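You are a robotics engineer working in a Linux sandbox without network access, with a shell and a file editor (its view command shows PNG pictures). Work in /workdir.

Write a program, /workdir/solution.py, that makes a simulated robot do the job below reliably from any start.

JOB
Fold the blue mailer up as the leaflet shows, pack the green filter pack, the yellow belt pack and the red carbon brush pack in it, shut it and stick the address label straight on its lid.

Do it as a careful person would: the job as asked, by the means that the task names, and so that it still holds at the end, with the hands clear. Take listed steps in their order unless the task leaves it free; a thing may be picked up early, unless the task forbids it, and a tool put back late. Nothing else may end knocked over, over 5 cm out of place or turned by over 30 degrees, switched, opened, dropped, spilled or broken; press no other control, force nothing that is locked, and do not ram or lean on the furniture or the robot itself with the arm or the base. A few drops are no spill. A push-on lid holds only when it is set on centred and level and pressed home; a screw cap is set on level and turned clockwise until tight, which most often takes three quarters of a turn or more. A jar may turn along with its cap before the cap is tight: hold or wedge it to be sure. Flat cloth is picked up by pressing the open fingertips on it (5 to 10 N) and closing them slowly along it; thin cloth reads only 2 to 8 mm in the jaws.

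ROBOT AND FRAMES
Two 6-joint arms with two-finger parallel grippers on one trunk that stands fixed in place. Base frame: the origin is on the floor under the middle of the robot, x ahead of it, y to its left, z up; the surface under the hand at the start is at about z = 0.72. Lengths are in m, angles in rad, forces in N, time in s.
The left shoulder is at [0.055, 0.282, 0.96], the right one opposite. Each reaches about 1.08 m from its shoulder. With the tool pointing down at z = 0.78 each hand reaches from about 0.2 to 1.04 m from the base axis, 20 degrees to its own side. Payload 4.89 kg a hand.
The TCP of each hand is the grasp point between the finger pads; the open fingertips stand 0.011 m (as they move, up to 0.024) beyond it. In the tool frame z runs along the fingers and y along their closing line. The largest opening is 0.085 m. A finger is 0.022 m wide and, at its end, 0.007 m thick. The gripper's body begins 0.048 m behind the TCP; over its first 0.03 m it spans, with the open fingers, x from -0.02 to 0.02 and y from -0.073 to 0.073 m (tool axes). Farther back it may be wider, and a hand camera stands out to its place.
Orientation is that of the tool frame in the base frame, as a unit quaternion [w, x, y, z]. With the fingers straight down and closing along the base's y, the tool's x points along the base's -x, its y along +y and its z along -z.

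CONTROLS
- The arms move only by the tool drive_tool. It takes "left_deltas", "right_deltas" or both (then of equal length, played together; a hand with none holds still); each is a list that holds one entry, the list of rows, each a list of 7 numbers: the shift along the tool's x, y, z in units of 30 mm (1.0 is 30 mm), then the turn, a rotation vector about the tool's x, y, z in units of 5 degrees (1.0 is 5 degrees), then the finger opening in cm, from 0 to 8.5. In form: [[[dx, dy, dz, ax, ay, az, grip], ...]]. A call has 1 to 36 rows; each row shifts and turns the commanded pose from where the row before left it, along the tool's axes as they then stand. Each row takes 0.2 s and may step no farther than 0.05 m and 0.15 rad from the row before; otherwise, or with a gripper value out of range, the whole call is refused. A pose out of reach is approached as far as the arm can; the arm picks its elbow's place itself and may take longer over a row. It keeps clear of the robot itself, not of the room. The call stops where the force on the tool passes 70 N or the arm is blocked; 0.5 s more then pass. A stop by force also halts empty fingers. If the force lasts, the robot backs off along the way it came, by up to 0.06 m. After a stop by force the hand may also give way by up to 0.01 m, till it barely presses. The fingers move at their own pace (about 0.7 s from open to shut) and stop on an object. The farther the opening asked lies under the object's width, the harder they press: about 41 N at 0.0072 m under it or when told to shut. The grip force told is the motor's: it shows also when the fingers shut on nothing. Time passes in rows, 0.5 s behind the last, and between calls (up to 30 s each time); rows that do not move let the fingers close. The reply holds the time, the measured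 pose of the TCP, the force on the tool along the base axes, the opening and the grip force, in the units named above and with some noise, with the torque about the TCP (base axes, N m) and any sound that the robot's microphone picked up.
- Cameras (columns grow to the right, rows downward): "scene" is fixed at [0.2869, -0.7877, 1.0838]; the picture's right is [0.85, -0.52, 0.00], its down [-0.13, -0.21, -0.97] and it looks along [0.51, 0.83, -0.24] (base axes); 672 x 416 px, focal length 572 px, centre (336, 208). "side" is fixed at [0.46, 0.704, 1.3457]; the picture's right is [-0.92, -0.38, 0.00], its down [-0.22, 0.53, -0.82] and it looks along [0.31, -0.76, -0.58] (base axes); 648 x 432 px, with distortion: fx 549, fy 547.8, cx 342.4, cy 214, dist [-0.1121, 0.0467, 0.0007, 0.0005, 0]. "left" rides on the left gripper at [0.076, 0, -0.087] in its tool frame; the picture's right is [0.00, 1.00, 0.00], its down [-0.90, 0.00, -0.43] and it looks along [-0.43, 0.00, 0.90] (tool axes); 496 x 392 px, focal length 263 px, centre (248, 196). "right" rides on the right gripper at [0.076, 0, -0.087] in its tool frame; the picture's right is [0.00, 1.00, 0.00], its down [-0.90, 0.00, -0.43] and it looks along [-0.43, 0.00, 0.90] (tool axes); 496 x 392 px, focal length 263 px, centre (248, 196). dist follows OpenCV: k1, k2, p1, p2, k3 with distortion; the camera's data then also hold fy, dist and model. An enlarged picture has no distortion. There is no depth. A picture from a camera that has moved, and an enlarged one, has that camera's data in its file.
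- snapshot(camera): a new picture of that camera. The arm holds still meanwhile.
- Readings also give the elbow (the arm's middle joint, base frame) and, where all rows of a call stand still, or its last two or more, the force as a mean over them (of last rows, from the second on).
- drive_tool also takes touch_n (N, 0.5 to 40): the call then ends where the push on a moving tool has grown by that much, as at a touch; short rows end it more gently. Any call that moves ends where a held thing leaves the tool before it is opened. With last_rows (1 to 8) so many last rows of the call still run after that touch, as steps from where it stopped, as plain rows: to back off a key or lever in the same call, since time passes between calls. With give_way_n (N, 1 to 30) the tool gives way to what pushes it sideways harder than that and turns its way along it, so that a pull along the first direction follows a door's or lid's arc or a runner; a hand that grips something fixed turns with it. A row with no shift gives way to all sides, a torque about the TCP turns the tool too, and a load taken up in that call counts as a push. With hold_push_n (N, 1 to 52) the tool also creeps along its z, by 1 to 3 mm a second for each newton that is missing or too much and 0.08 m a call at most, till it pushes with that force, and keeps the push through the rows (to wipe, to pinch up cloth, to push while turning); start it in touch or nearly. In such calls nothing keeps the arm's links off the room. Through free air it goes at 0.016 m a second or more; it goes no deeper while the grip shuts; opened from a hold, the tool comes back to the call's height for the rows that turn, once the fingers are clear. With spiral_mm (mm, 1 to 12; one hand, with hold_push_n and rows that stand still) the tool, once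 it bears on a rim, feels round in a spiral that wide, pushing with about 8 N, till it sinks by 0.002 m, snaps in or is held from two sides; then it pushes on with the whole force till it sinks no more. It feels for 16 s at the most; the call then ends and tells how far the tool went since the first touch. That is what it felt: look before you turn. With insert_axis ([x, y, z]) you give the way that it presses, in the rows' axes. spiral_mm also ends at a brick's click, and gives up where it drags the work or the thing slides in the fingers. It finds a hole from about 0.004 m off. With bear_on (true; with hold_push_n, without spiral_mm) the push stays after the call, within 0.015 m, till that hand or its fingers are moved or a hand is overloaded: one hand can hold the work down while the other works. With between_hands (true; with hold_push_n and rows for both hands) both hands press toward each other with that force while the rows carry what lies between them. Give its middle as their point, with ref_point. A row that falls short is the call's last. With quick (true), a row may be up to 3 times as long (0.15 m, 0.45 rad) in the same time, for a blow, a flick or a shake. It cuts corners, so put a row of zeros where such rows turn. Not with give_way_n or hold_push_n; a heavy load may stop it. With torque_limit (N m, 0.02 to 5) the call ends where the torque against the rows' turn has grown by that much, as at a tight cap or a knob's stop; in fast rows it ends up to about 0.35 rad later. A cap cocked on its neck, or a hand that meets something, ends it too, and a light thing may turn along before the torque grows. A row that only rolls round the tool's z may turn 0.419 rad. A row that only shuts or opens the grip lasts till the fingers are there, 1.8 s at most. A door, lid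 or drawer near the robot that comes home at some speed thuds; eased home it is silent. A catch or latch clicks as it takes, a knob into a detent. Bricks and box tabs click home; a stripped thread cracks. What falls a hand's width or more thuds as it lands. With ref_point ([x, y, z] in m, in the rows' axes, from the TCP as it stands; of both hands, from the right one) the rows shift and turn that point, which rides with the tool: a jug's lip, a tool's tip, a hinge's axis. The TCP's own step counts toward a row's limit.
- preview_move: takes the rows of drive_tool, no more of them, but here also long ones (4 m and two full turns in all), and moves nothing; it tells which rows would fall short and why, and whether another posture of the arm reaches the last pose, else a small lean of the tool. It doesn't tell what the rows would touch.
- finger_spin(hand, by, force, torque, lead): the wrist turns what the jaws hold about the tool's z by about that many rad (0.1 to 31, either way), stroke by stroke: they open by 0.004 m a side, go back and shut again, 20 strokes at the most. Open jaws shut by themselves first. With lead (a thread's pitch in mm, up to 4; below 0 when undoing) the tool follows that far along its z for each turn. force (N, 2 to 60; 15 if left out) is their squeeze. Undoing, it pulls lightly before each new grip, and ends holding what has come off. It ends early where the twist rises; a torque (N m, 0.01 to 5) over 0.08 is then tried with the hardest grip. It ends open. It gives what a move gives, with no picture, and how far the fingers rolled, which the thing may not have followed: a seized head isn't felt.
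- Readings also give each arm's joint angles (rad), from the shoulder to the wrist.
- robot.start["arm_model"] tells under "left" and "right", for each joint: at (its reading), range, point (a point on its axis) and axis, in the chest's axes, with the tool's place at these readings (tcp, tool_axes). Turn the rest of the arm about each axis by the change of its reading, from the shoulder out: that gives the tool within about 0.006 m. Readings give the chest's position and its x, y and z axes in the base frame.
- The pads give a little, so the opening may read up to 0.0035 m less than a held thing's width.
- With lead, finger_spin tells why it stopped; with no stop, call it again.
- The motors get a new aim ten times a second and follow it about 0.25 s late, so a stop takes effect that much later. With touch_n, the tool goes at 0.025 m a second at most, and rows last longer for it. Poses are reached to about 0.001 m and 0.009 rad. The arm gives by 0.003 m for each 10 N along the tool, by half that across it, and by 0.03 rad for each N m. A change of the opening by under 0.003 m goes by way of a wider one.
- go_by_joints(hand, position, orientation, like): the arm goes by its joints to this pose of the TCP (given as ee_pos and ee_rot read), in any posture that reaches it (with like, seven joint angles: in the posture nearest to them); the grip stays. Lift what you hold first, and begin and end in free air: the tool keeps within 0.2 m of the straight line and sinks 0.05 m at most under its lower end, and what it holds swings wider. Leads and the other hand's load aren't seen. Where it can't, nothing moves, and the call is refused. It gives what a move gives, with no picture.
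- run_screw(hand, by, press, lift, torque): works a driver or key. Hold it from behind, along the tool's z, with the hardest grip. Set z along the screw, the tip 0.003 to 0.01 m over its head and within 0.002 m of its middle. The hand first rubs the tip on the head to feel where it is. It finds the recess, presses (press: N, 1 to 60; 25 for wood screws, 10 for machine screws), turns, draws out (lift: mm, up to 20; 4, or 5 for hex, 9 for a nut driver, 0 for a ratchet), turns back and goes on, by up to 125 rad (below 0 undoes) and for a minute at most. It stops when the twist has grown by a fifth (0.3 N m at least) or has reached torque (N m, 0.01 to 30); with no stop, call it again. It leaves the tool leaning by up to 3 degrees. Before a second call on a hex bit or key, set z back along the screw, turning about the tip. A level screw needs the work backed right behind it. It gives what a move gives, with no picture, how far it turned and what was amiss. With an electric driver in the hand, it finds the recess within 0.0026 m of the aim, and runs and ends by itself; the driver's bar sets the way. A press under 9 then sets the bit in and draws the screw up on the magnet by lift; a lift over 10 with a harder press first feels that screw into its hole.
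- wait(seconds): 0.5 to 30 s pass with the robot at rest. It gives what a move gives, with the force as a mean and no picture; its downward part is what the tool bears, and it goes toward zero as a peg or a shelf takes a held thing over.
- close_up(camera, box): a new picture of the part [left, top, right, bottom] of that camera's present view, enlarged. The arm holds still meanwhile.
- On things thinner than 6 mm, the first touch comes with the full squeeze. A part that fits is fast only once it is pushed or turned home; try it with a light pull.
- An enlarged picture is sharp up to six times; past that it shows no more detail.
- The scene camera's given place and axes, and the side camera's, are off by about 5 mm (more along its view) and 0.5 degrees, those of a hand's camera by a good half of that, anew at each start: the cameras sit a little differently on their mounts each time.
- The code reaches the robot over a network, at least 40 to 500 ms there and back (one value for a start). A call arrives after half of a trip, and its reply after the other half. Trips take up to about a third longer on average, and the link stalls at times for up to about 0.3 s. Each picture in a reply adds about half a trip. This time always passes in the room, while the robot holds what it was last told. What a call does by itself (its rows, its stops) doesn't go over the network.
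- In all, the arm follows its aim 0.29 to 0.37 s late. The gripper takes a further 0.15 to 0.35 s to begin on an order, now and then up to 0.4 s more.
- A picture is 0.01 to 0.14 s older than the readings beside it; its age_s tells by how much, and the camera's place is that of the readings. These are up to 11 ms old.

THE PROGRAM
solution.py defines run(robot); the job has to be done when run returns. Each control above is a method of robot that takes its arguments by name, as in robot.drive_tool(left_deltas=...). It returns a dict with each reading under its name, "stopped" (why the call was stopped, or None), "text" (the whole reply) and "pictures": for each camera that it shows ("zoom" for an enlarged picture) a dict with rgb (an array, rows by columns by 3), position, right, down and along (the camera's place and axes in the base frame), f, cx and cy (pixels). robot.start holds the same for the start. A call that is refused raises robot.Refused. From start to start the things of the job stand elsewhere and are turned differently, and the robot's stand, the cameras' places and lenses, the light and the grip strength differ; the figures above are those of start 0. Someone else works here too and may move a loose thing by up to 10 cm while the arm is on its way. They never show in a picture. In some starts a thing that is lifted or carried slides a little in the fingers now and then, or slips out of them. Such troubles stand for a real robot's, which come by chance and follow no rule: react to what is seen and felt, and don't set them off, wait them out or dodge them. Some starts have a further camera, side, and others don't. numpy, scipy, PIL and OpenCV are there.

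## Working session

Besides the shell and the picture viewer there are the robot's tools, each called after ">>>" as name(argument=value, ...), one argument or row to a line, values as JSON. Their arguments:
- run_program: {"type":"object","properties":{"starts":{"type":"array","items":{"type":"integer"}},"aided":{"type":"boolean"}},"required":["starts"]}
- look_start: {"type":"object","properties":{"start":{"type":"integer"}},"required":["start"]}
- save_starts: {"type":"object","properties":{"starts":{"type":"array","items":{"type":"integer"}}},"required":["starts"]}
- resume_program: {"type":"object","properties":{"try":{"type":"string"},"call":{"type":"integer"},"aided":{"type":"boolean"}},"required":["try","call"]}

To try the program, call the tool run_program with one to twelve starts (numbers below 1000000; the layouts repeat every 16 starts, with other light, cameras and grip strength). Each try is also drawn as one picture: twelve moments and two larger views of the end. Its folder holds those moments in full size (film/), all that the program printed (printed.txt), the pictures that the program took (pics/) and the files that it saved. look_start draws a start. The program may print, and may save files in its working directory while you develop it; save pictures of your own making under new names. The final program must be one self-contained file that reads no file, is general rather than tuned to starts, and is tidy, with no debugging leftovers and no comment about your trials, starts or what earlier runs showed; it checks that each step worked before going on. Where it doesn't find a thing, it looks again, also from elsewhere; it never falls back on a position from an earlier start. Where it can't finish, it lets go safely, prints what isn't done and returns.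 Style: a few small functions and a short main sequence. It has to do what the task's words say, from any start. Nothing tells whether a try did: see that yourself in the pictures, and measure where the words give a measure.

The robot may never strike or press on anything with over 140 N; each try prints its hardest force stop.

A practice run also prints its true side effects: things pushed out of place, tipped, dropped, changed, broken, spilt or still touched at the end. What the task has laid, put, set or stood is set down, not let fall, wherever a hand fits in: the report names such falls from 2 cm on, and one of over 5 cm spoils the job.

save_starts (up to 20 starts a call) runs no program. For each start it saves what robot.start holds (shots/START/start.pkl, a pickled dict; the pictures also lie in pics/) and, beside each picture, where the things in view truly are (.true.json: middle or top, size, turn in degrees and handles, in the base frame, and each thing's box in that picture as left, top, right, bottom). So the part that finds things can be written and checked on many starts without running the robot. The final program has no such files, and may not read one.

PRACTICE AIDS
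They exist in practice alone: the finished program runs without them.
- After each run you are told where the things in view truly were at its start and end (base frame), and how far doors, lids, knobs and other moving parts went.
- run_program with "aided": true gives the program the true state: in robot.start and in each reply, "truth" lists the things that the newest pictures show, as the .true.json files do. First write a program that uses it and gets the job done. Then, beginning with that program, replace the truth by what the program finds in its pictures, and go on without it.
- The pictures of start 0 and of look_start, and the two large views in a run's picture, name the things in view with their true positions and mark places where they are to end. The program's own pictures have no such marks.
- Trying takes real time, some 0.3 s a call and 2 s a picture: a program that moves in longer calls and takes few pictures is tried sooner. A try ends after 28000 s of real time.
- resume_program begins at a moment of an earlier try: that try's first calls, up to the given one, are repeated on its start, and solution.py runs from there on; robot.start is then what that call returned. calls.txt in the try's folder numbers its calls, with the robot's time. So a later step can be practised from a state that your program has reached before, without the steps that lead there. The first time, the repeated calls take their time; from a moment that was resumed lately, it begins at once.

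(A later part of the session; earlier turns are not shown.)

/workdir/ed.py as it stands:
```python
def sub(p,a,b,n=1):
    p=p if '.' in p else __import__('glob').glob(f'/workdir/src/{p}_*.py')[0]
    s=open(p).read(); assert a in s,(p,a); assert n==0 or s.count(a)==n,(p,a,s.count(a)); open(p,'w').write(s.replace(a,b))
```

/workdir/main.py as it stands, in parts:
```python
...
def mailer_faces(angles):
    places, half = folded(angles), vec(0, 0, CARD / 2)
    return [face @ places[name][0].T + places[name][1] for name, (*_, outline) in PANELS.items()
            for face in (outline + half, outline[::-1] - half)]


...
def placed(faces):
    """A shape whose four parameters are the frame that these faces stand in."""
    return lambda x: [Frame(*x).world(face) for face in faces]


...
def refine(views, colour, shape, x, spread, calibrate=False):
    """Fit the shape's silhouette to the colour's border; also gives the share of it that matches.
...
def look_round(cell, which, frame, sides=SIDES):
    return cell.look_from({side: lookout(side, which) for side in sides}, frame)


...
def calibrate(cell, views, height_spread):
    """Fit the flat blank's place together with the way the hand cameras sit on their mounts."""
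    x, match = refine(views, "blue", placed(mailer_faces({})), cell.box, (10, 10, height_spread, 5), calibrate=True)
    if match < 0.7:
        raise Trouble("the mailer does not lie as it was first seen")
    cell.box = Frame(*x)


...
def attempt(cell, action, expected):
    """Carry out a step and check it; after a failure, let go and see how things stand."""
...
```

```bash
cd /workdir && sed -n 520,1010p solution.py
```

```text
                self.settle(*SIDES)
                continue
            if stop:
                self.settle(*paths)
                if "as much as was asked" in stop:
                    return False
                if "out of reach" not in stop or "would meet" in stop:
                    self.settle(*SIDES)
                    raise Trouble(stop)
            if done == count:
                return True
            paths = {side: path[done:] for side, path in paths.items()}
        raise Trouble("a move was stopped again and again")

    def views(self, *sides, pictures=None):
        hands = {side: self.hand(side) for side in SIDES}
        return [View((pictures or self.robot.snapshot(camera=HAND[side])["pictures"])[HAND[side]], side, self.mounts[side], hands)
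                for side in sides]

    def look_from(self, poses, frame=None):
        self.move_both({side: [pose] for side, pose in poses.items()}, frame, rest=1)
        self.settle(*poses)
        return self.views(*poses)


# ---------------------------------------------------------------- looking round

def lookout(side, which=0):
    """Places over the table from which a hand's camera sees the mailer and its own side."""
    tip, axes = [((-40, 185, 255), (0, 12, 0)), ((20, 170, 250), (0, 8, -90)), ((70, 260, 270), (-25, 0, 0)),
                 ((-70, 330, 300), (-10, -10, 0))][which]
    return Pose(vec(*tip) * (1, side, 1), lean(axes[0], side * axes[1], side * axes[2]), 85)


def look_round(cell, which, frame, sides=SIDES):
    return cell.look_from({side: lookout(side, which) for side in sides}, frame)


def on_table(cell):
    def allowed(frame):
        u, v, _ = cell.table.local(frame[:3])
        return -10 < u < 520 and abs(v) < 540
    return allowed


def near(place, distance):
    return lambda frame: np.hypot(*place.local(frame[:3])[:2]) < distance


def locate_blank(cell, views):
    ahead = Frame((cell.aim[LEFT].tip[0] + cell.aim[RIGHT].tip[0]) / 2, 0, TABLE_HEIGHT, 0)
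    for which in (0, 2, 3, None):
        cell.box = find_blank(views)
        if cell.box:
            return
        if which is not None:
            views = look_round(cell, which, ahead)
    raise Trouble("the mailer was not found")


def calibrate(cell, views, height_spread):
    """Fit the flat blank's place together with the way the hand cameras sit on their mounts."""
    x, match = refine(views, "blue", placed(mailer_faces({})), cell.box, (10, 10, height_spread, 5), calibrate=True)
    if match < 0.7:
        raise Trouble("the mailer does not lie as it was first seen")
    cell.box = Frame(*x)


def survey(cell):
    """Find the blank, the table's edge and the loose things."""
    locate_blank(cell, cell.views(*SIDES, pictures=cell.robot.start["pictures"]))
    first = look_round(cell, 0, cell.box._replace(yaw=np.clip(cell.box.yaw, -15, 15)))
    square = cell.box._replace(yaw=find_table_edge(first, cell.box).yaw)
    views = first + look_round(cell, 1, square) + look_round(cell, 2, square)
    calibrate(cell, views, 1)
    cell.table = find_table_edge(first, cell.box)
    for _ in range(2):
        cell.label = cell.label or find_label(views, cell.box.z + FEEDER_HEIGHT, on_table(cell))
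        cell.packs = {colour: cell.packs.get(colour) or find_pack(views, colour, cell.box.z, on_table(cell)) for colour in PACKS}
        if cell.label and all(cell.packs.values()):
            return
        views = look_round(cell, 3, square)
    raise Trouble("the label or a pack was not found")


def fit_mailer(views, box, angles, changed):
    """The mailer's frame, its creases, and the match. The changed creases are tried at all angles."""
    names = list(angles)

    def shape(x):
        return placed(mailer_faces(dict(zip(names, x[4:]))))(x[:4])

    x = vec(*box, *angles.values())
    for _ in range(2):
        for name in changed:
            k, expected = 4 + names.index(name), angles[name]
            trials = [np.r_[x[:k], angle, x[k + 1:]] for angle in (expected, *range(-20, expected, 10))]
            x = max(trials, key=lambda trial: cover(views, "blue", shape(trial)) - 0.3 * min(abs(trial[k] - expected), 40))
        _, x = climb(views, "blue", shape, x, (2, 2, 0, 1, *[name == "back" for name in names]))
    x, match = refine(views, "blue", shape, x, (10, 10, 0.1, 5, *[5] * len(names)))
    return Frame(*x[:4]), dict(zip(names, np.minimum(x[4:], 92))), match


def measure(cell, expected=(), sides=SIDES):
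    """Bring the hands up and see how the mailer lies and how far its creases are folded."""
    for _ in range(3):
        before, views = cell.box, look_round(cell, 0, cell.box, sides) + look_round(cell, 1, cell.box, sides)
        cell.move_both({side: [lookout(side)] for side in sides})
        fit = partial(fit_mailer, views, angles={**cell.angles, **dict(expected)}, changed=expected)
        box, _, match = first = fit(before)
        box, angles, match = max([first] + [fit(box.shifted(u, 0)) for u in (-8, 8) if match < 0.87], key=lambda found: found[2])
        cell.box = box if match > 0.3 else before
        if match > 0.6 and near(before, 30)(box):
            cell.angles = angles
            return
    raise Trouble("the mailer does not look as it should")


# ---------------------------------------------------------------- sliding the blank to the table's edge

EDGE_U = -87  # where the table's edge is to lie, so that a finger gets under the front wall
BLANK = [(-117, 221, 145), (-56, 56, 234), (221, 279, 83)]  # rectangles: u from, u to, half width
ELBOWROOM = [(-130, 130, 285)]
STRETCHES = [(LEFT, (210, 262, 190)), (LEFT, (90, 105, 505)), (RIGHT, (90, -105, 505)),
             (LEFT, (110, 390, 200)), (RIGHT, (110, -390, 200))]  # the wrists' farthest places while folding


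def clearance(frame, rectangles, points):
    u, v, _ = frame.local(points).T
    return min(np.max([u0 - u, u - u1, abs(v) - half], 0).min(initial=999) for u0, u1, half in rectangles)


def between(start, end, share):
    return Frame(*(start + share * vec(end.x - start.x, end.y - start.y, 0, wrap(end.yaw - start.yaw))))


def glide(start, end, step):
    """Frames on the way from one to the other; the blank's sides move by about a step between them."""
    length = np.hypot(end.x - start.x, end.y - start.y) + 2.4 * abs(wrap(end.yaw - start.yaw))
    return [between(start, end, share) for share in span(0, 1, step / max(length, step))[1:]]


def feeder_points(cell):
    return cell.label.world([(u, v, 0) for u in span(-35, 107, 15) for v in span(-60, 60, 15)])


def choose_workplace(cell):
    """The place on the table's edge that is clearest of the feeder and the packs, and easy to reach."""
    feeder = feeder_points(cell)
    packs = np.vstack([np.zeros((0, 3))] + [pack.world(flat_face(*PACKS[colour][:2]))
                                           for colour, pack in cell.packs.items() if pack])

    def cost(place):
        way = glide(cell.box, place, 20)
        stretch = max(overreach(side, place.world(wrist)) for side, wrist in STRETCHES)
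        lacks = (15 - min(clearance(frame, BLANK, feeder) for frame in way), 10 - clearance(place, ELBOWROOM, feeder),
                 10 - min(clearance(frame, BLANK, packs) for frame in way), 25 - clearance(place, BLANK, packs), stretch)
        return np.maximum(lacks, 0) @ (10, 10, 1, 1, 2) + 0.2 * stretch + abs(place.yaw - cell.table.yaw)

    return min((cell.table.shifted(-EDGE_U, v, 0, turn) for v in span(-180, 180, 10) for turn in (-5, 0, 5)), key=cost)


def drag(cell, goal):
    """Press a fingertip of each hand on the blank and carry it along."""
    tips = {side: Pose(vec(0, side * 135, CARD), lean(-8, side * 8)) for side in SIDES}
    views = cell.look_from({side: tip.by(0, 0, 50) for side, tip in tips.items()})
    if refine(views, "blue", placed(mailer_faces({})), cell.box, (3, 3, 0.5, 1))[1] < 0.35:
        raise Trouble("the blank has been moved")
    cell.move_both({side: [tip.by(0, 0, 4).slow(15)] for side, tip in tips.items()})
    cell.move_both({side: [tip.by(0, 0, 4)] for side, tip in tips.items()}, rest=5, hold_push_n=10)
    cell.settle(*SIDES)
    table = np.mean([cell.aim[side].tip[2] for side in SIDES]) - CARD - 1.5
    held = {side: cell.where(side) for side in SIDES}
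    way = glide(cell.box, goal, 7)
    cell.move_both({side: [frame.world_pose(pose) for frame in way] for side, pose in held.items()},
                   BASE, rest=1, hold_push_n=10)
    cell.settle(*SIDES)
    cell.box = goal._replace(z=table)
    cell.move_both({side: [cell.where(side).by(0, 0, 40)] for side in SIDES})


def lies_at(cell, place, most_u, most_v, most_turn):
    u, v, _ = place.local(cell.box[:3])
    return abs(u) < most_u and abs(v) < most_v and abs(wrap(cell.box.yaw - place.yaw)) < most_turn


def slide_to_edge(cell):
    goal = choose_workplace(cell)
    for excess in (0, 0.6, 0.6, 0.6, 0.3, 0.3):  # the card lags behind the fingers
        drag(cell, between(cell.box, goal, 1 + excess))
        measure(cell)
        if lies_at(cell, goal, 6, 15, 3):
            calibrate(cell, look_round(cell, 0, cell.box) + look_round(cell, 1, cell.box), 0.1)
            cell.workplace = goal
            return
    raise Trouble("the blank did not slide to the table's edge")


# ---------------------------------------------------------------- folding the tray

FINGER_END = np.array([(x, side * y, -h) for x in (-11, 11) for side in SIDES for y, h in ((6.5, 0), (12, 7))])


def pushing(point, push, along, axes):
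    """The shut fingers with their foremost corner behind this point of a panel's middle plane."""
    corners = FINGER_END @ axes.T
    touch = np.average(corners, 0, np.exp(corners @ push))
    return Pose(point - push * ((corners @ push).max() + CARD / 2) - along * (touch @ along), axes)


def hold_down(cell, side, u, v, axes, gap, hover=25):
    """Pin the card to the table with two open fingertips, at about 25 N."""
    touch = Pose(vec(u, v, CARD + 11 * abs(axes[2, 0]) + (gap / 2 + 6) * abs(axes[2, 1])), axes, gap)
    cell.move(side, touch.by(0, 0, hover), touch.by(0, 0, 6), touch.by(0, 0, -12).slow(3), rest=1)


def rise(cell, side, height):
    cell.move(side, cell.where(side).by(0, 0, height))


def overfold(cell, side, pose):
    """Press a wall down until the fingertips are really at the pose, and let the crease set."""
    extra = 4
    for _ in range(4):
        cell.move(side, pose.by(0, 0, -extra).slow(3), rest=2)
        short = cell.box.local(cell.hand(side).tip)[2] - pose.tip[2]
        if short < 0.8:
            break
        extra += min(1.3 * short, 6)
    cell.move(side, pose.by(0, 0, -extra), rest=7)


def check_pinch(cell, side, panel):
    if not 0.8 < cell.gap(side) < 2 * CARD:
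        raise Trouble(f"the {panel} is not in the fingers")


def wall_grip(side):
    return Pose(vec(-WALL_U, side * 50, 33), lean(0, side * 15, -side * 90))


def grip_wall(cell, side):
    """Hold the mailer by its front wall."""
    grip = wall_grip(side)
    cell.move(side, grip.by(0, side * 15, 60).open(45), *map(grip.open, (45, 20, 20, 10, 0, 0)), rest=3)
    check_pinch(cell, side, "front wall")


def release_wall(cell, side):
    grip = wall_grip(side).open(35)
    cell.move(side, *[grip] * 4, grip.by(0, side * 18, 70))


def nearer_hand(cell):
    return LEFT if cell.box.y > 0 else RIGHT


def carry(cell, goal):
    """Slide the mailer over the table by its front wall."""
    side, goal = nearer_hand(cell), goal._replace(z=cell.box.z)
    grip_wall(cell, side)
    cell.move(side, *[frame.world_pose(wall_grip(side)) for frame in glide(cell.box, goal, 10)], frame=BASE, rest=1)
    cell.box = goal
    release_wall(cell, side)
    measure(cell)


def tilt(cell, side, about_v, start, end, step):
    """Roll the mailer, held by its front wall, about a line on the table."""
    poses = [wall_grip(side).turned(vec(0, about_v, 0), rot_u(-side * angle)) for angle in span(start, end, step)]
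    cell.move(side, *poses, rest=2 * (end > 0))


def under_front(side, angle):
    axes = lean(ramp(angle, [45, 100], [-45, 0]), side * 8)
    push, along = vec(sin(angle), 0, cos(angle)), vec(-cos(angle), 0, sin(angle))
    hinge = vec(-WALL_U, side * 50, CARD / 2) - push * CARD / 2 + 11 * axes[:, 0]
    if angle < 45:
        return Pose(hinge + 63 * along + 18 * axes[:, 2], axes)
    return Pose(hinge + 45 / sin(max(angle, 90)) * along, axes)


def fold_front(cell):
    """Lift the overhanging front wall from below and fold it far over, so that it springs back upright."""
    side = nearer_hand(cell)
    under = partial(under_front, side)
    before, above = Pose(under(-5).tip - (35, 0, 0), lean(-25, side * 8)), Pose(vec(-9, side * 50, 47), lean(0, side * 8), 0, 6)
    hold_down(cell, -side, 64, -side * 25, lean(0, -side * 35, side * 90), 65)
    cell.move(side, before.by(0, 0, 120), before, *map(under, span(-5, 130, 7)), above, rest=1)
    overfold(cell, side, above.by(3, 0, -11.5))
    cell.move(side, above, *map(under, span(130, 95, 10)), under(95).by(-25, 0, 0).slow(8), under(95).by(-25, 0, 50))
    rise(cell, -side, 130)


def under_lid(angle, radius=181, v=60):
    axes = lean(ramp(angle, [16, 35, 70], [-13, -8, 10]), ramp(angle, [25, 55, 100, 130], [60, 50, 50, 45]))
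    push, along = vec(-sin(angle), 0, cos(angle)), vec(cos(angle), 0, sin(angle))
    pose = pushing(vec(WALL_U, v, CARD / 2) + radius * along, push, along, axes)
    return pose.by(*-push * ramp(angle, [0, 90], [16, 0]))


def raise_lid(cell):
    """Tilt the blank to get a finger under the tuck, and swing the lid up on the back wall."""
    under, out = under_lid(19, v=55), under_lid(35, v=150)
    cell.move(LEFT, Pose(vec(100, 150, 130), under.axes), under.by(0, 80, 80))
    grip_wall(cell, RIGHT)
    tilt(cell, RIGHT, -165, 0, 19.5, 3)
    cell.move(LEFT, under.by(0, 55, 0), under.slow(12), rest=1)
    tilt(cell, RIGHT, -165, 19.5, 0, 3)
    release_wall(cell, RIGHT)
    hold_down(cell, RIGHT, -8, -20, lean(-13), 80, hover=85)
    cell.move(LEFT, *[under_lid(angle, v=55) for angle in span(19, 94, 6)], rest=4)
    cell.move(LEFT, *[under_lid(angle, v=55) for angle in span(94, 35, 12)], out, out.by(-80, 50, 80))
    rise(cell, RIGHT, 100)


def fold_back(cell):
    """Fold the back wall far over; the finger moves down from the tuck onto the wall itself."""
    hold_down(cell, RIGHT, 0, -215, lean(0, 0, 90), 65)
    behind = [under_lid(angle) for angle in span(cell.angles["back"] - 11, 70, 8)]
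    over = [*map(under_lid, span(70, 132, 6)), *[under_lid(133, r, ramp(r, [76, 165], [30, 60])) for r in span(181, 76, 18)]]
    cell.move(LEFT, behind[0].by(-50, 130, 70), behind[0].by(0, 80, 0), *behind, *over, rest=1)
    overfold(cell, LEFT, under_lid(152, 60, 30))
    cell.move(LEFT, *over[::-1], over[0].by(0, 70, 20), over[0].by(-100, 140, 20))
    rise(cell, RIGHT, 110)


def behind_ear(wall, side, angle, sag=0):
    """The wall is +1 for the back and -1 for the front; it may sag outward by some degrees."""
    along, push = vec(-wall * sin(angle), side * cos(angle), 0), vec(-wall * cos(angle), -side * sin(angle), 0)
    if wall > 0:
        stages = [-15, 5, 25, 45, 105, 125, 145, 162]
        axes = lean(ramp(angle, stages, [1, -5, -13, -20, -20, -25, -30, -33]),
                    side * ramp(angle, stages, [56, 51, 50, 45, 45, 35, 26, 24]))
        radius, height = ramp(angle, [-35, -15, 25], [43, 38, 39]), 19
    else:
        axes, radius, height = lean(ramp(angle, [0, 90], [-10, 0]), side * 8), 32, 36
    pose = pushing(vec(wall * WALL_U, side * 95.7, 0) + radius * along, push, along, axes)
    return pose.by(wall * sag * ramp(angle, [-20, 30], [0.9, 0]), 0, height - pose.tip[2])


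def fold_ears(cell, side):
    def sweep(wall, start, end, step):
        sag = max(88 - cell.angles["back" if wall > 0 else "front"], 0)
        return [behind_ear(wall, side, angle, sag) for angle in span(start, end, step)]

    grip_wall(cell, -side)
    if cell.angles[HAND[side] + " back ear"] < 75:
        inward, outward = sweep(1, -38, 170, 9), sweep(1, 170, 70, 14)
        cell.move(side, inward[0].by(-20, side * 48, 45), inward[0].by(0, side * 34, 3), *inward, rest=8)
        cell.move(side, *outward, outward[-1].by(-25, side * 40, 60))
    inward, outward = sweep(-1, -48, 170, 10), sweep(-1, 170, 75, 14)
    cell.move(side, inward[0].by(0, 0, 50), *inward, rest=8)
    cell.move(side, *outward, outward[-1].by(0, 0, 60))
    release_wall(cell, -side)


def push_lid(cell, side):
    """Push the lid forward from behind, so that the back wall stands upright."""
    def at(u, v=60, z=208, step=45):
        return Pose(vec(u, side * v, z), lean(-10, side * 10), 0, step)

    cell.move(side, at(0, 190, 245), at(140, 170, 245), at(140, z=245), at(140, z=200), at(51, step=12), rest=1)
    cell.move(side, at(88, step=12), at(88, z=250), at(0, 190, 250))


FROM_OUTSIDE = {"u": [-3, -3, -4, -5, -6, -8], "radius": [120, 118, 115, 112, 110, 110], "behind": [10, 10, 10, 10, 9, 8],
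                "forward": [-8] * 6, "outward": [47, 49, 48, 37, 24, 5], "roll": [0] * 6}
FROM_FRONT = {"u": [-27, -27, -27, -22, -15, -8], "radius": [110, 102, 96, 103, 110, 110], "behind": [10, 11, 12, 11, 10, 8],
              "forward": [-57, -55, -48, -36, -21, -8], "outward": [0, 18, 44, 40, 25, 5], "roll": [0, -12, -20, -20, -14, 0]}


def under_side(side, angle, way):
    """The ways keep the fingers off the flap's corner, which would catch on them."""
    u, radius, behind, forward, outward, roll = (ramp(angle, [12, 30, 50, 65, 80, 100], values) for values in way.values())
    return Pose(vec(u, side * (WALL_V + radius * cos(angle) + behind * sin(angle)),
                    CARD / 2 + radius * sin(angle) - behind * cos(angle)), lean(forward, side * outward, side * roll))


def over_side(side, angle):
    """The inner finger turns the inner wall down while the outer finger comes to lie outside."""
    axes, gap = lean(-8, side * ramp(angle, [110, 150], [5, 0])), ramp(angle, [110, 165], [0, 50])
    touch = vec(-6, side * (93 + 47 * cos(angle) + 2 * sin(angle)), 65.2 + 47 * sin(angle) - 2 * cos(angle))
    return Pose(touch + side * axes[:, 1] * (gap / 2 + 6.5), axes, gap)


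def beside_wall(side, angle, outward=45, gap=85):
    """The outer fingertip behind the outer wall, which stands at this angle."""
    axes = lean(-8, side * outward)
    touch = vec(-6, side * (WALL_V + 45 * cos(angle) + 3 * sin(angle)), CARD / 2 + 45 * sin(angle) - 3 * cos(angle))
    return Pose(touch - side * axes[:, 1] * gap / 2, axes, gap, 10)


def astride(side, gap, height=35):
    return Pose(vec(-6, side * (101.5 - gap / 2), height), lean(-8), gap)


def roll_side(cell, side):
    """Tilt the mailer to get a finger under the side flap, raise it and roll it over the ears."""
    by_feeder = clearance(cell.box.shifted(0, side * 250), [(-150, 70, 160)], feeder_points(cell)) < 0
    raising = [under_side(side, angle, FROM_FRONT if by_feeder else FROM_OUTSIDE) for angle in span(12, 100, 5)]
    under = raising[0]
    cell.move(side, under.by(-67, 0, 80) if by_feeder else under.back(90))
    tilt(cell, -side, -side * WALL_V, 0, 9.5, 2)
    cell.move(side, under.by(-57, 0, 0) if by_feeder else under.back(45), under.slow(10), rest=1)
    tilt(cell, -side, -side * WALL_V, 9.5, 0, 2)
    cell.move(side, *raising)
    check_pinch(cell, -side, "front wall")
    cell.move(side, *[over_side(side, angle) for angle in span(110, 180, 5)], rest=2)


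def regain_side(cell, side, outer, bend):
    """Bring a side flap upright that was partly or wholly rolled and has sprung open."""
    if bend < 80:
        rolling = [over_side(side, angle) for angle in span(90 + bend, 180, 5)]
        raising = [rolling[0].turned(vec(0, side * WALL_V, 0), rot_u(side * (angle - 90))).slow(10)
                   for angle in span(outer - 12, 90, 5)]
    else:
        rolling = [beside_wall(side, 90, 45 * share, 50 + 35 * share) for share in span(1, 0, 0.1)]
        raising = [beside_wall(side, angle) for angle in span(np.clip(outer - 15, 22, 32), 90, 6)]
    cell.move(side, raising[0].back(70).slow(45), *raising, *rolling, rest=1)


def pinch_side(cell, side):
    """Pinch the double wall flat. Rocking the hand outward lifts the tabs over the floor."""
    shut = astride(side, 11).open(0)
    for most in (6, 10, 10, 12, 12, 12):
        rocking = [shut.turned(shut.tip, rot_u(-side * most * share)) for share in (0.3, 0.6, 1, 1, 1, 0.6, 0.3, 0)]
        cell.move(side, *[shut] * 3, *rocking, rest=2)
        if cell.gap(side) < 11:
            break
    if not 2 * CARD < cell.gap(side) < 11:
        raise Trouble("the side wall does not fold flat")


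def stroke_side(cell, side, gap):
    """Press down until the fingers slide on the double wall and drag its inner half along."""
    grip = astride(side, 11).open(gap)
    cell.move(side, *[grip] * 5)
    for depth in (11, 15, 19):
        cell.move(side, grip.by(0, 0, -depth).slow(2), rest=1)
        if cell.clicks or cell.box.local(cell.hand(side).tip)[2] < grip.tip[2] - 5:
            break
    cell.move(side, *[astride(side, 13, 24)] * 4, astride(side, 13).slow(5))


def latch_side(cell, side):
    """Stroke the inner wall down, with one grip after another, until its tabs click into the floor."""
    closing = [astride(side, gap) for gap in (45, 40, 35, 30, 25, 21, 18, 15, 12) for _ in range(2)]
    cell.move(side, astride(side, 50).slow(7), *closing)
    for gap in (6, 4.5, 7, 3.5, 5.5, 3):
        pinch_side(cell, side)
        stroke_side(cell, side, gap)
        if cell.clicks:
            break
    cell.move(side, *[astride(side, gap) for gap in (20, 25, 25)], astride(side, 25, 80))


def seat_side(cell, side):
    above = Pose(vec(-6, side * 94.5, 80), lean(-8))
    cell.move(side, above, rest=3)
    cell.settle(side)
    cell.move(side, above.by(0, 0, -6), above.by(0, 0, -25).slow(3), rest=2)
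    cell.move(side, above, above.by(-10, side * 40, 55))


def lock_side(cell, side):
    """Fold a side wall over the ears and press its tabs home."""
    outer, top, inner = (cell.angles.get(HAND[side] + part, 0) for part in (" outer", " top", " inner"))
    if outer < 75:
        cell.clicks = 0
    grip_wall(cell, -side)
    if cell.angles["back"] < 87:
        push_lid(cell, side)
    if outer > 25 and top + inner > 20:
        regain_side(cell, side, outer, top + inner)
    else:
        roll_side(cell, side)
    latch_side(cell, side)
    seat_side(cell, side)
    release_wall(cell, -side)
    if not cell.clicks:
        raise Trouble("the side wall's tabs have not clicked home")


def seat_sides(cell):
    """With the back wall upright, both side walls sink in farther."""
    for side in SIDES:
        seat_side(cell, side)
        cell.move(side, lookout(side))
```

```bash
cd /workdir && sed -n 1010,1490p solution.py
```

```text
# ---------------------------------------------------------------- packing

GRIP_HEIGHT = 9
BESIDE_LID = (120, 330, 0)  # packs that are hard to reach are drawn toward here
PACK_U, PACK_EDGE = 3, 77  # the packs keep away from the front and the sides, leaving room for the tuck and the wings


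def in_box(cell, frame):
    return (abs(cell.box.local(frame[:3])[:2]) < (WALL_U, WALL_V)).all()


def outside_box(cell):
    return lambda frame: on_table(cell)(frame) and not in_box(cell, frame)


def facing(point, origin=SHOULDER):
    """A frame at the point with u pointing away from the origin."""
    return Frame(*point[:3], np.degrees(np.arctan2(*(point[:2] - origin[:2])[::-1])))


def behind_lid(cell, pack):
    """Whether the left wrist would come down on the upright lid when reaching for the pack."""
    u, v, _ = facing(pack).local(cell.box.world((WALL_U, 142, 0)))
    return u < 0 and v > -35


def travel(cell, frame, pose):
    """Take the left hand to a pose, round the upright lid."""
    start, end = cell.where(LEFT), cell.box.local_pose(frame.world_pose(pose))
    (u0, v0, z0), (u1, v1, z1) = start.tip, end.tip
    round_lid = max(u0, u1) > 0 and min(u0, u1) < 200 and min(v0, v1) < 260
    way = [spot.by(0, max(260 - spot.tip[1], 0), max(z0, z1) - spot.tip[2]) for spot in (start, end)] if round_lid else []
    cell.move(LEFT, *way, end, rest=1)
    cell.settle(LEFT)


def locate_pack(cell, colour):
    """Look for a pack from above its last known place, and then from all round."""
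    last, cell.packs[colour] = cell.packs[colour], None
    for which in (None, 2, 0, 3, 1):
        if which is None and last:
            slant = ramp(np.hypot(*(last[:2] - SHOULDER[:2])), [400, 560], [0, 25])  # keeps the wrist off the shoulder
            travel(cell, facing(last), Pose(vec(-2 * slant, 0, 150), lean(-slant), 85))
            views = cell.views(LEFT)
        else:
            travel(cell, cell.box, lookout(LEFT))
            views = look_round(cell, which or 0, cell.box)
        cell.packs[colour] = find_pack(views, colour, cell.box.z, outside_box(cell))
        if cell.packs[colour]:
            return cell.packs[colour]
    raise Trouble(f"the {colour} pack was not found")


def rake(cell, frame, above, shift):
    """Set a fingertip on the pack below and draw it along."""
    travel(cell, frame, above.by(0, 0, 70))
    cell.move(LEFT, above, frame=frame, rest=1)
    cell.move(LEFT, above.by(0, 0, -16).slow(3), frame=frame, touch_n=3)
    top = cell.where(LEFT, frame).by(0, 0, -1.5)
    cell.move(LEFT, top, *[top.by(*shift, 0).slow(8)] * 2, top.by(*shift, 75), frame=frame)


def holds(cell, colour):
    cell.laden = abs(cell.gap(LEFT) - PACKS[colour][1]) < 5
    return cell.laden


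def pick_pack(cell, colour):
    width = PACKS[colour][1]
    grip = Pose(vec(0, 0, GRIP_HEIGHT), lean(-10), width + 20)
    for _ in range(6):
        pack = locate_pack(cell, colour)
        pack = pack._replace(yaw=facing(pack).yaw + wrap(pack.yaw - facing(pack).yaw, 180))
        if overreach(LEFT, pack.world(grip.back(WRIST).tip)) > 0 or behind_lid(cell, pack):
            way = facing(pack, cell.box.world(BESIDE_LID))
            rake(cell, way, Pose(vec(0, 0, 33), lean(-35)), (-110, 0))
            cell.packs[colour] = way.shifted(-110, 0)
            continue
        travel(cell, pack, grip.by(0, 0, 90))
        cell.move(LEFT, grip.by(0, 0, 35), frame=pack, rest=2)
        seen = find_pack(cell.views(LEFT), colour, cell.box.z, outside_box(cell))
        if seen and near(pack, 8)(seen):
            pack = seen._replace(yaw=pack.yaw + wrap(seen.yaw - pack.yaw, 180))
            if cell.move(LEFT, grip.by(0, 0, 18), grip.slow(6), frame=pack, touch_n=6):
                cell.move(LEFT, grip.open(width - 9), frame=pack, rest=4)
                if holds(cell, colour):
                    cell.move(LEFT, grip.by(0, 0, 88).open(width - 9), frame=pack)
                    return
                cell.move(LEFT, grip, frame=pack, rest=3)
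        rise(cell, LEFT, 70)
    raise Trouble(f"the {colour} pack could not be picked up")


def place_pack(cell, colour, v, lowest):
    """Set the pack down in the mailer, unless it has slipped out on the way."""
    width = PACKS[colour][1]
    down = Pose(vec(PACK_U, v, CARD + GRIP_HEIGHT), lean(-10), width - 9)
    travel(cell, cell.box, down.by(-7, 0, 86))
    if holds(cell, colour):
        cell.move(LEFT, down.by(0, 0, 16), rest=1)
        cell.move(LEFT, down.by(0, 0, lowest - down.tip[2]).slow(3), touch_n=4)
        free = cell.where(LEFT).open(width + 5)
        cell.laden = False
        cell.move(LEFT, *[free] * 4, free.by(0, 0, 30), free.by(-10, 0, 90))


def packs_inside(cell):
    """Where the packs lie that are on the mailer's floor, in its frame."""
    travel(cell, cell.box, Pose(vec(3, 0, 168), lean(), 85))
    views = cell.views(LEFT)
    found = {colour: find_pack(views, colour, cell.box.z + CARD, partial(in_box, cell)) for colour in PACKS}
    return {colour: Frame(*cell.box.local(pack[:3]), wrap(pack.yaw - cell.box.yaw, 180)) for colour, pack in found.items() if pack}


def draw_pack(cell, pack, shift):
    spot = np.clip(pack.y, -58, 58)
    rake(cell, cell.box, Pose(vec(pack.x, spot, 35), lean(-10, -0.35 * spot)), shift * (1 + 2 / np.hypot(*shift)))


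def shove(cell, colour, pack, side, room):
    """Push a pack toward a side wall; draw it there if no finger fits into the room behind it."""
    width = PACKS[colour][1]
    start, end = (Pose(vec(PACK_U, v, 8), lean(-10))
                  for v in (pack.y - side * (width + min(room, 34)) / 2, side * (PACK_EDGE - width - 11.5)))
    if abs(start.tip[1]) < 32:
        cell.move(LEFT, start.by(-14, 0, 100), start.by(0, 0, 28), rest=1)
        if cell.move(LEFT, start.slow(6), touch_n=5):
            cell.move(LEFT, end.slow(8), end, end.by(0, -side * 8, 0), start.by(0, 0, 30), start.by(-14, 0, 100))
            return
        cell.move(LEFT, start.by(0, 0, 30), start.by(-14, 0, 100))
    draw_pack(cell, pack, vec(0, side * (PACK_EDGE - width / 2) - pack.y))


def turn_tray(cell):
    """Turn the tray toward the left arm if its wrist would come down on the lid."""
    excess = cell.box.yaw - facing(cell.box).yaw - 45
    if excess > 8:
        carry(cell, cell.box.shifted(0.7 * excess, 0, 0, -excess))


def fill_tray(cell):
    """The first two packs go to the sides, the third between them, where only the fingers' thin ends fit."""
    for _ in range(14):
        inside = packs_inside(cell)
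        cell.packed |= set(inside)
        missing = sorted(set(PACKS) - cell.packed, key=lambda colour: cell.packs[colour].x if cell.packs[colour] else np.inf)
        if not missing:
            return inside
        sides = list(zip(sorted(inside, key=lambda colour: inside[colour].y), (RIGHT, LEFT)))
        edges = [inside[colour].y - side * PACKS[colour][1] / 2 for colour, side in sides]
        short = [(colour, inside[colour], side) for colour, side in sides
                 if side * inside[colour].y + PACKS[colour][1] / 2 < PACK_EDGE - 6]
        if short:
            shove(cell, *short[-1], room=edges[1] - edges[0] if len(edges) > 1 else np.inf)
            measure(cell)
            continue
        pick_pack(cell, missing[0])
        if len(inside) < 2:
            place_pack(cell, missing[0], (-20, 24)[len(inside)], 8)
        else:
            place_pack(cell, missing[0], np.mean(edges), 16.5)
    raise Trouble("the packs are not all in the mailer")


def way_out_of_lid(colour, pack):
    """The shift that takes a pack from where a wing or the tuck will come down."""
    length, width, _ = PACKS[colour]
    farthest = PACK_EDGE - width / 2 - 25 * abs(sin(pack.yaw))
    return vec(max(length / 2 - 42 - pack.x, 0), np.clip(pack.y, -farthest, farthest) - pack.y)


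def pack_mailer(cell):
    """Put the packs in and draw them clear of the lid's way."""
    turn_tray(cell)
    for _ in range(6):
        inside = fill_tray(cell)
        shifts = [(pack, way_out_of_lid(colour, pack)) for colour, pack in inside.items()]
        astray = [(pack, shift) for pack, shift in shifts if abs(shift).max() >= 3]
        if not astray:
            return
        draw_pack(cell, *astray[0])
        measure(cell)
    raise Trouble("a pack lies in the lid's way")


# ---------------------------------------------------------------- shutting the lid

def brace(cell, side):
    """Hold the mailer down by the top of a side wall, clear of the lid and of the other hand."""
    top = Pose(vec(-4, side * 103.3, 64), lean(0, side * 26, -side * 90), 62)
    cell.move(side, top.by(0, side * 70, 60), top.by(0, side * 8, 15), *[top.by(0, 0, 6)] * 2, top.by(0, 0, -16).slow(3), rest=1)


def release_brace(cell, side):
    cell.move(side, cell.where(side).by(0, side * 30, 80), lookout(side))


def behind_wing(side, angle, sag):
    along, push = vec(-sin(angle), side * cos(angle), 0), vec(-cos(angle), -side * sin(angle), 0)
    axes = lean(ramp(angle, [-15, 30, 150], [10, -10, -28]), side * ramp(angle, [90, 150], [50, 30]))
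    hinge = vec(ramp(angle, [-20, 0, 30, 70, 130], [66, 58, 48, 55, 69]) + sag, side * 87.5, 0)
    pose = pushing(hinge + 42 * along, push, along, axes)
    return pose.by(0, 0, 117 - pose.tip[2])


def fold_wing(cell, side):
    other_folded = cell.angles.get(HAND[-side] + " wing", 0) > 45
    (brace if other_folded else grip_wall)(cell, -side)
    sag = 2 * max(89 - cell.angles["back"], 0)
    inward, outward = ([behind_wing(side, angle, sag) for angle in sweep] for sweep in (span(-22, 150, 9), span(150, 65, 14)))
    cell.move(side, inward[0].by(-60, side * 90, 30), inward[0].by(0, side * 50, 15), *inward, rest=8)
    cell.move(side, *outward, outward[-1].by(-40, side * 50, 40))
    (release_brace if other_folded else release_wall)(cell, -side)


def lid_edge(rise):
    """The middle of the crease between lid and tuck when the lid stands this far above level."""
    return vec(WALL_U - 104 * cos(rise), 0, 65.3 + 104 * sin(rise))


def lid_rise(cell):
    return 180 - cell.angles["back"] - cell.angles.get("lid", 0)


def square_wing(cell, side):
    """Set a wing square to the lid between nearly shut fingers: leaning inward, it is in the tuck's way."""
    rise = lid_rise(cell)
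    grip = Pose(lid_edge(rise) + rot_v(rise - 90) @ (-32, side * 87.5, -52), lean(rise - 145), 40)
    cell.move(side, grip.back(70), grip.slow(20), *map(grip.open, (30, 20, 12, 6, 6, 6, 6, 20, 40, 40)), grip.back(70), lookout(side))


def on_tuck(rise, slant=76):
    """Pinching the tuck, which slants forward from the vertical, with the lid at this rise."""
    return Pose(lid_edge(rise) + (3, -50, 0) + 28 * vec(-sin(slant), 0, cos(slant)), lean(-slant, 0, 90))


def fold_tuck(cell):
    """Turn the tuck forward, and tip the lid back to fold it far over."""
    rise = lid_rise(cell)
    slant = np.clip(cell.angles.get("tuck", 0) + 90 - rise, -10, 76)
    grip, free = on_tuck(rise, slant), on_tuck(90).open(30)
    turning = [on_tuck(ramp(t, [0, 0.5, 1], [rise, 112, 150]), ramp(t, [0, 0.7], [slant, 76])) for t in span(0, 1, 0.035)]
    for side in SIDES:
        square_wing(cell, side)
    brace(cell, LEFT)
    cell.move(RIGHT, grip.back(60).by(-70, -140, 0).open(60), grip.back(60).open(60),
              *map(grip.open, (60, 40, 25, 15, 8, 0, 0)), rest=2)
    check_pinch(cell, RIGHT, "tuck")
    cell.move(RIGHT, *turning, rest=7)
    check_pinch(cell, RIGHT, "tuck")
    cell.move(RIGHT, *map(on_tuck, span(150, 85, 5)), *map(free.open, (0, 10, 20, 30, 30)),
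              free.back(50).slow(15), free.back(50).by(-10, -60, 60))
    release_brace(cell, LEFT)


def on_lid(rise):
    return lid_edge(rise) + 33 * vec(cos(rise), 0, -sin(rise)) + CARD / 2 * vec(sin(rise), 0, cos(rise)) + (0, 15, 0)


def astride_lid(rise, tuck):
    """One fingertip on the lid and one on the tuck."""
    droop = tuck - rise
    low = lid_edge(rise) - 36 * vec(cos(droop), 0, sin(droop)) + CARD / 2 * vec(-sin(droop), 0, cos(droop)) + (0, 15, 0)
    line = on_lid(rise) - low
    return Pose(low + line / 2, lean(-np.degrees(np.arctan2(line[2], line[0])), 0, 90), np.linalg.norm(line))


def lowering_lid(rise):
    turn, gap = ramp(rise, [17, 26], [10, 34]), ramp(rise, [17, 26], [48, 40])
    return Pose(on_lid(rise) - gap / 2 * vec(cos(turn), 0, sin(turn)), lean(-turn, 0, 90), gap)


def tuck_lid_in(cell):
    """Bring the lid down with the tuck curled in behind the front wall."""
    draw = [Pose(lid_edge(rise) + (-30, 15, -12), lean(ramp(rise, [58, 75, 98], [15, 10, 0]), 0, 90), 85)
            for rise in span(max(lid_rise(cell), 55) + 6, 58, 5)]
    curl = [astride_lid(ramp(tuck, [74, 84, 118], [49.5, 45, 37]), tuck) for tuck in span(74, 118, 4)]
    free = lowering_lid(8).by(0, 0, 25)
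    brace(cell, LEFT)
    cell.move(RIGHT, draw[0].by(0, -150, 70), draw[0].by(0, 0, 65), *draw, draw[-1].by(3, 0, -3).open(60), rest=4)
    cell.move(RIGHT, curl[0].slow(6), *curl, rest=5)
    if cell.gap(RIGHT) > curl[-1].gap + 6:
        raise Trouble("the tuck does not curl in")
    cell.move(RIGHT, *[astride_lid(rise, 118) for rise in span(37, 26, 2)], rest=2)
    cell.move(RIGHT, *map(lowering_lid, span(26, 8, 1.5)), rest=2)
    cell.move(RIGHT, free.slow(5), *[free.open(85)] * 4, free.by(0, -80, 75).open(85))
    release_brace(cell, LEFT)


def press_lid(cell):
    """Press the lid home, lift the finger and feel whether it has stayed down."""
    top = Pose(vec(-32, 0, RIM), lean(0, 0, 90))
    cell.move(RIGHT, top.by(0, -30, 80), top.by(0, 0, 45), top.by(0, 0, 28).slow(10), rest=1)
    cell.move(RIGHT, top.by(0, 0, -7).slow(3), rest=6, touch_n=22)
    cell.move(RIGHT, top.by(0, 0, 25).slow(5), rest=3)
    cell.move(RIGHT, top.by(0, 0, -1).slow(3), touch_n=1.5)
    height = cell.box.local(cell.hand(RIGHT).tip)[2]
    cell.move(RIGHT, top.by(0, 0, 30).slow(8), top.by(0, -60, 100))
    if height > RIM + 3:
        raise Trouble("the lid does not stay shut")


# ---------------------------------------------------------------- the label

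LABEL_V = -18  # the leaflet shows it this far from the middle of the lid


def on_corner(depth=10, gap=0):
    """In the label's frame: the fingers on its free right corner, which they bend up by 40 degrees."""
    return Pose(vec(-11.7 - depth * cos(40), -36, 0.5 + depth * sin(40)), lean(-50, 0, 90), gap)


def locate_label(cell):
    """Look for the label from above its last known place, and then from all round."""
    for which in (None, 2, 0, 3):
        if which is None:
            views = cell.look_from({RIGHT: Pose(vec(-60, 0, 110), lean(-30), 85)}, cell.label._replace(yaw=0))
        else:
            views = look_round(cell, which, cell.box)
        seen = find_label(views, cell.box.z + FEEDER_HEIGHT, near(cell.label, 150))
        if seen:
            cell.label = seen
            return seen
    raise Trouble("the label was not found")


def peel_label(cell):
    """Pinch the label's corner and roll it off its backing."""
    for _ in range(4):
        label = locate_label(cell)
        cell.move(RIGHT, on_corner(60, 36).by(0, 0, 40), on_corner(45, 36), frame=label, rest=2)
        cell.settle(RIGHT)
        if find_label(cell.views(RIGHT), label.z, near(label, 8)):
            break
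        cell.move(RIGHT, on_corner(60, 36).by(0, 0, 60), frame=label)
    rolled = [on_corner().turned(vec(0, -22.5, 0), rot_u(-angle)) for angle in span(0, 30, 5)]
    cell.move(RIGHT, on_corner(10, 36).slow(10), *[on_corner(10, gap) for gap in (36, 30, 24, 18, 12, 6, 0)], frame=label, rest=3)
    cell.move(RIGHT, *rolled, *[rolled[-1].by(0, 0, z) for z in (3, 6, 10, 16, 25, 45, 70)], on_corner().by(0, 0, 100),
              frame=label, rest=2)
    if find_label(cell.views(RIGHT), label.z, near(label, 20)):
        raise Trouble("the label is still on its feeder")


def label_place(cell):
    return cell.box.shifted(0, LABEL_V, RIM - 0.5)


def hover_label(cell):
    """Hold the label over the lid, and see that it is in the fingers and where the mailer now lies."""
    place = label_place(cell)
    cell.move(RIGHT, on_corner().by(0, 0, 100), on_corner().by(0, 0, 60), frame=place, rest=2)
    cell.settle(RIGHT)
    view, = cell.look_from({LEFT: Pose(vec(25, 60, 130), lean(0, 10, -90), 85)}, place)
    hanging = place.world([(along - 12, v, 60 - along) for along in (4, 11, 18) for v in (-10, 10, 30)])
    if sample(view.mask("dull white")[0], view.project(hanging)).mean() < 0.5:
        raise Trouble("the label is not in the fingers")
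    x, match = refine([view], "blue", placed(mailer_faces(cell.angles)), cell.box, (10, 10, 0.1, 5))
    if match > 0.57:
        cell.box = Frame(*x)
    else:
        cell.move(RIGHT, on_corner().by(0, -200, 150), frame=place)
        measure(cell, sides=[LEFT])


def lay_label(cell):
    """Lower the label onto the lid; the left hand pins it there while the right one lets go."""
    hover_label(cell)
    place, corner, middle = label_place(cell), on_corner(), Pose(vec(5, 5, 0), lean(0, 25, -90))
    cell.move(LEFT, middle.by(0, 90, 100), frame=place)
    cell.move(RIGHT, corner.by(0, 0, 50), corner.by(0, 0, 1).slow(4), frame=place, rest=2)
    cell.move(LEFT, middle.by(0, 60, 80), middle.by(0, 0, 15), middle.by(0, 0, 6), middle.by(0, 0, -2).slow(3), frame=place, rest=3)
    free = corner.by(0, 0, 1).open(12)
    cell.move(RIGHT, *map(free.open, (3, 6, 9, 12, 12, 12, 12, 12)), free.back(25).slow(3), free.by(-40, -40, 120), frame=place)
    cell.move(LEFT, middle.by(0, 0, 15), middle.by(0, 60, 80), frame=place)


def label_on_lid(cell):
    for which in (0, 1):
        for label in white_sheets(look_round(cell, which, cell.box), cell.box.z + RIM - 1, partial(in_box, cell)):
            return label._replace(yaw=cell.box.yaw + wrap(label.yaw - cell.box.yaw, 180))
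    raise Trouble("the label is not on the lid")


def press_label(cell):
    """Press the label down all over, and see that it lies straight."""
    label = label_on_lid(cell)
    for v in (33.7, 11.2, -11.2, -33.7):
        spots = [Pose(vec(u, v, 0), lean()) for u in (23.3, 0, -23.3)]
        cell.move(LEFT, *[spot.by(0, 0, z).slow(step) for spot in spots for z, step in ((9, 45), (-5, 4), (-5, 4), (9, 45))],
                  frame=label)
    rise(cell, LEFT, 60)
    if abs(label_on_lid(cell).yaw - cell.box.yaw) > 4:
        raise Trouble("the label is not straight")


# ---------------------------------------------------------------- the job

def creases(side, angle, *parts):
    return {f"{HAND[side]} {part}": angle for part in parts}


def ears(wall):
    return {f"{name} {wall} ear": -17 for name in HAND.values()}


JOB = [  # what is done, how, and at what angles the creases should stand afterward
    ("find the things", survey, None),
    ("slide the blank to the table's edge", slide_to_edge, None),
    ("fold the front wall", fold_front, {"front": 87, **ears("front")}),
    ("raise the lid", raise_lid, {"back": 40}),
    ("fold the back wall", fold_back, {"back": 87, **ears("back")}),
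    ("fold the left ears", partial(fold_ears, side=LEFT), creases(LEFT, 88, "front ear", "back ear")),
    ("fold the right ears", partial(fold_ears, side=RIGHT), creases(RIGHT, 88, "front ear", "back ear")),
    ("lock the right wall", partial(lock_side, side=RIGHT), creases(RIGHT, 90, "outer", "top", "inner")),
    ("lock the left wall", partial(lock_side, side=LEFT), creases(LEFT, 90, "outer", "top", "inner")),
    ("press the side walls home", seat_sides, {}),
    ("put the packs in", pack_mailer, {}),
    ("fold the left wing", partial(fold_wing, side=LEFT), creases(LEFT, 90, "wing")),
    ("fold the right wing", partial(fold_wing, side=RIGHT), creases(RIGHT, 90, "wing")),
    ("fold the tuck", fold_tuck, {"tuck": 75, "lid": -3}),
    ("tuck the lid in", tuck_lid_in, {"lid": 77, "tuck": 98}),
    ("press the lid shut", press_lid, {"lid": 90, "tuck": 90}),
    ("peel the label", peel_label, None),
    ("lay the label on the lid", lay_label, None),
    ("press the label down", press_label, None)]


def let_go(cell):
    """Set down what is carried, open the fingers and draw the hands up, one that holds card last."""
    cell.settle(*SIDES)
    if cell.laden:
        cell.laden, pose = False, cell.where(LEFT, BASE)
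        cell.move(LEFT, pose.by(0, 0, TABLE_HEIGHT + GRIP_HEIGHT - pose.tip[2]).slow(5), frame=BASE, touch_n=4)
    for side in sorted(SIDES, key=lambda side: 0.8 < cell.gap(side) < 12):
        pose = cell.where(side, BASE).open(min(cell.gap(side) + 30, 85))
        with suppress(Trouble):
            cell.move(side, *[pose] * 4, pose.back(25).by(0, 0, 90).slow(15), frame=BASE)


def bring_back(cell):
    """Take the mailer back if it has been pushed out of place and no wing is in the hand's way."""
    if not cell.workplace or cell.angles.get("left wing", 0) > 45:
        return
    if cell.angles.get("front", 0) < 75:
        if not lies_at(cell, cell.workplace, 12, 25, 6):
            slide_to_edge(cell)
    elif not lies_at(cell, cell.workplace, 22, 25, 7):
        carry(cell, cell.workplace)


def attempt(cell, action, expected):
    """Carry out a step and check it; after a failure, let go and see how things stand."""
    try:
        bring_back(cell)
        action(cell)
        if expected is not None:
            measure(cell, expected)
            hidden = {name: angle for name, angle in expected.items() if name.endswith(("top", "inner", "tuck"))}
            for name, angle in expected.items():
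                if name not in hidden and angle > 0 and cell.angles[name] < angle - (5 if name.endswith("wing") else 14):
                    raise Trouble(f"the {name} crease stands at {cell.angles[name]:.0f} degrees")
            cell.angles.update(hidden)
        return True
    except (Trouble, cell.robot.Refused) as trouble:
        print("Trouble:", trouble)
    with suppress(Trouble, cell.robot.Refused):
        let_go(cell)
        if cell.box and cell.table:
            measure(cell, expected or {})
    return False


def run(robot):
    cell = Cell(robot)
    for done, (_, action, expected) in enumerate(JOB):
        if not any(attempt(cell, action, expected) for _ in range(3)):
            print("Not done:", "; ".join(name for name, *_ in JOB[done:]))
            return
    print("The mailer is folded, packed, shut and labelled.")
```

```bash
cd /workdir && cat ed.py build.sh && grep -n "mailer_faces({})" src/*.py && grep -n "range(3)" src/z_main.py && python3 - <<'EOF'
from ed import sub
sub('e', '''    if refine(views, "blue", placed(mailer_faces({})), cell.box, (3, 3, 0.5, 1))[1] < 0.35:''',
         '''    if refine(views, "blue", placed(mailer_faces(cell.angles)), cell.box, (3, 3, 0.5, 1))[1] < 0.35:''')
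sub('e', '''            calibrate(cell, look_round(cell, 0, cell.box) + look_round(cell, 1, cell.box), 0.1)
            cell.workplace = goal''',
         '''            if not cell.angles:
                calibrate(cell, look_round(cell, 0, cell.box) + look_round(cell, 1, cell.box), 0.1)
            cell.workplace = goal''')
sub('z', '''attempt(cell, action, expected) for _ in range(3)''', '''attempt(cell, action, expected) for _ in range(4)''')
EOF
./build.sh; cp main.py solution.py; diff good_102.py solution.py; python3 -c "import solution"
```

```text
def sub(p,a,b,n=1):
    p=p if '.' in p else __import__('glob').glob(f'/workdir/src/{p}_*.py')[0]
    s=open(p).read(); assert a in s,(p,a); assert n==0 or s.count(a)==n,(p,a,s.count(a)); open(p,'w').write(s.replace(a,b))
# build.sh [LAST [RESUME]] : dev solution.py; main.py is the tidy program. /workdir/extra.py is appended when there
cd /workdir; cat src/*.py > main.py; (cat main.py devfoot.py; echo "LAST=${1:-None}; RESUME=${2:-None}"; cat extra.py 2>/dev/null) > solution.py; python3 -m py_compile solution.py
src/b_vision.py:189:    return next(find(views, "blue", mailer_faces({}), TABLE_HEIGHT, (15000, 150000), range(0, 360, 45)), None)
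src/d_survey.py:38:    x, match = refine(views, "blue", placed(mailer_faces({})), cell.box, (10, 10, height_spread, 5), calibrate=True)
src/e_slide.py:51:    if refine(views, "blue", placed(mailer_faces({})), cell.box, (3, 3, 0.5, 1))[1] < 0.35:
83:        if not any(attempt(cell, action, expected) for _ in range(3)):
686c686
<     if refine(views, "blue", placed(mailer_faces({})), cell.box, (3, 3, 0.5, 1))[1] < 0.35:
---
>     if refine(views, "blue", placed(mailer_faces(cell.angles)), cell.box, (3, 3, 0.5, 1))[1] < 0.35:
712c712,713
<             calibrate(cell, look_round(cell, 0, cell.box) + look_round(cell, 1, cell.box), 0.1)
---
>             if not cell.angles:
>                 calibrate(cell, look_round(cell, 0, cell.box) + look_round(cell, 1, cell.box), 0.1)
1487c1488
<         if not any(attempt(cell, action, expected) for _ in range(3)):
---
>         if not any(attempt(cell, action, expected) for _ in range(4)):
```

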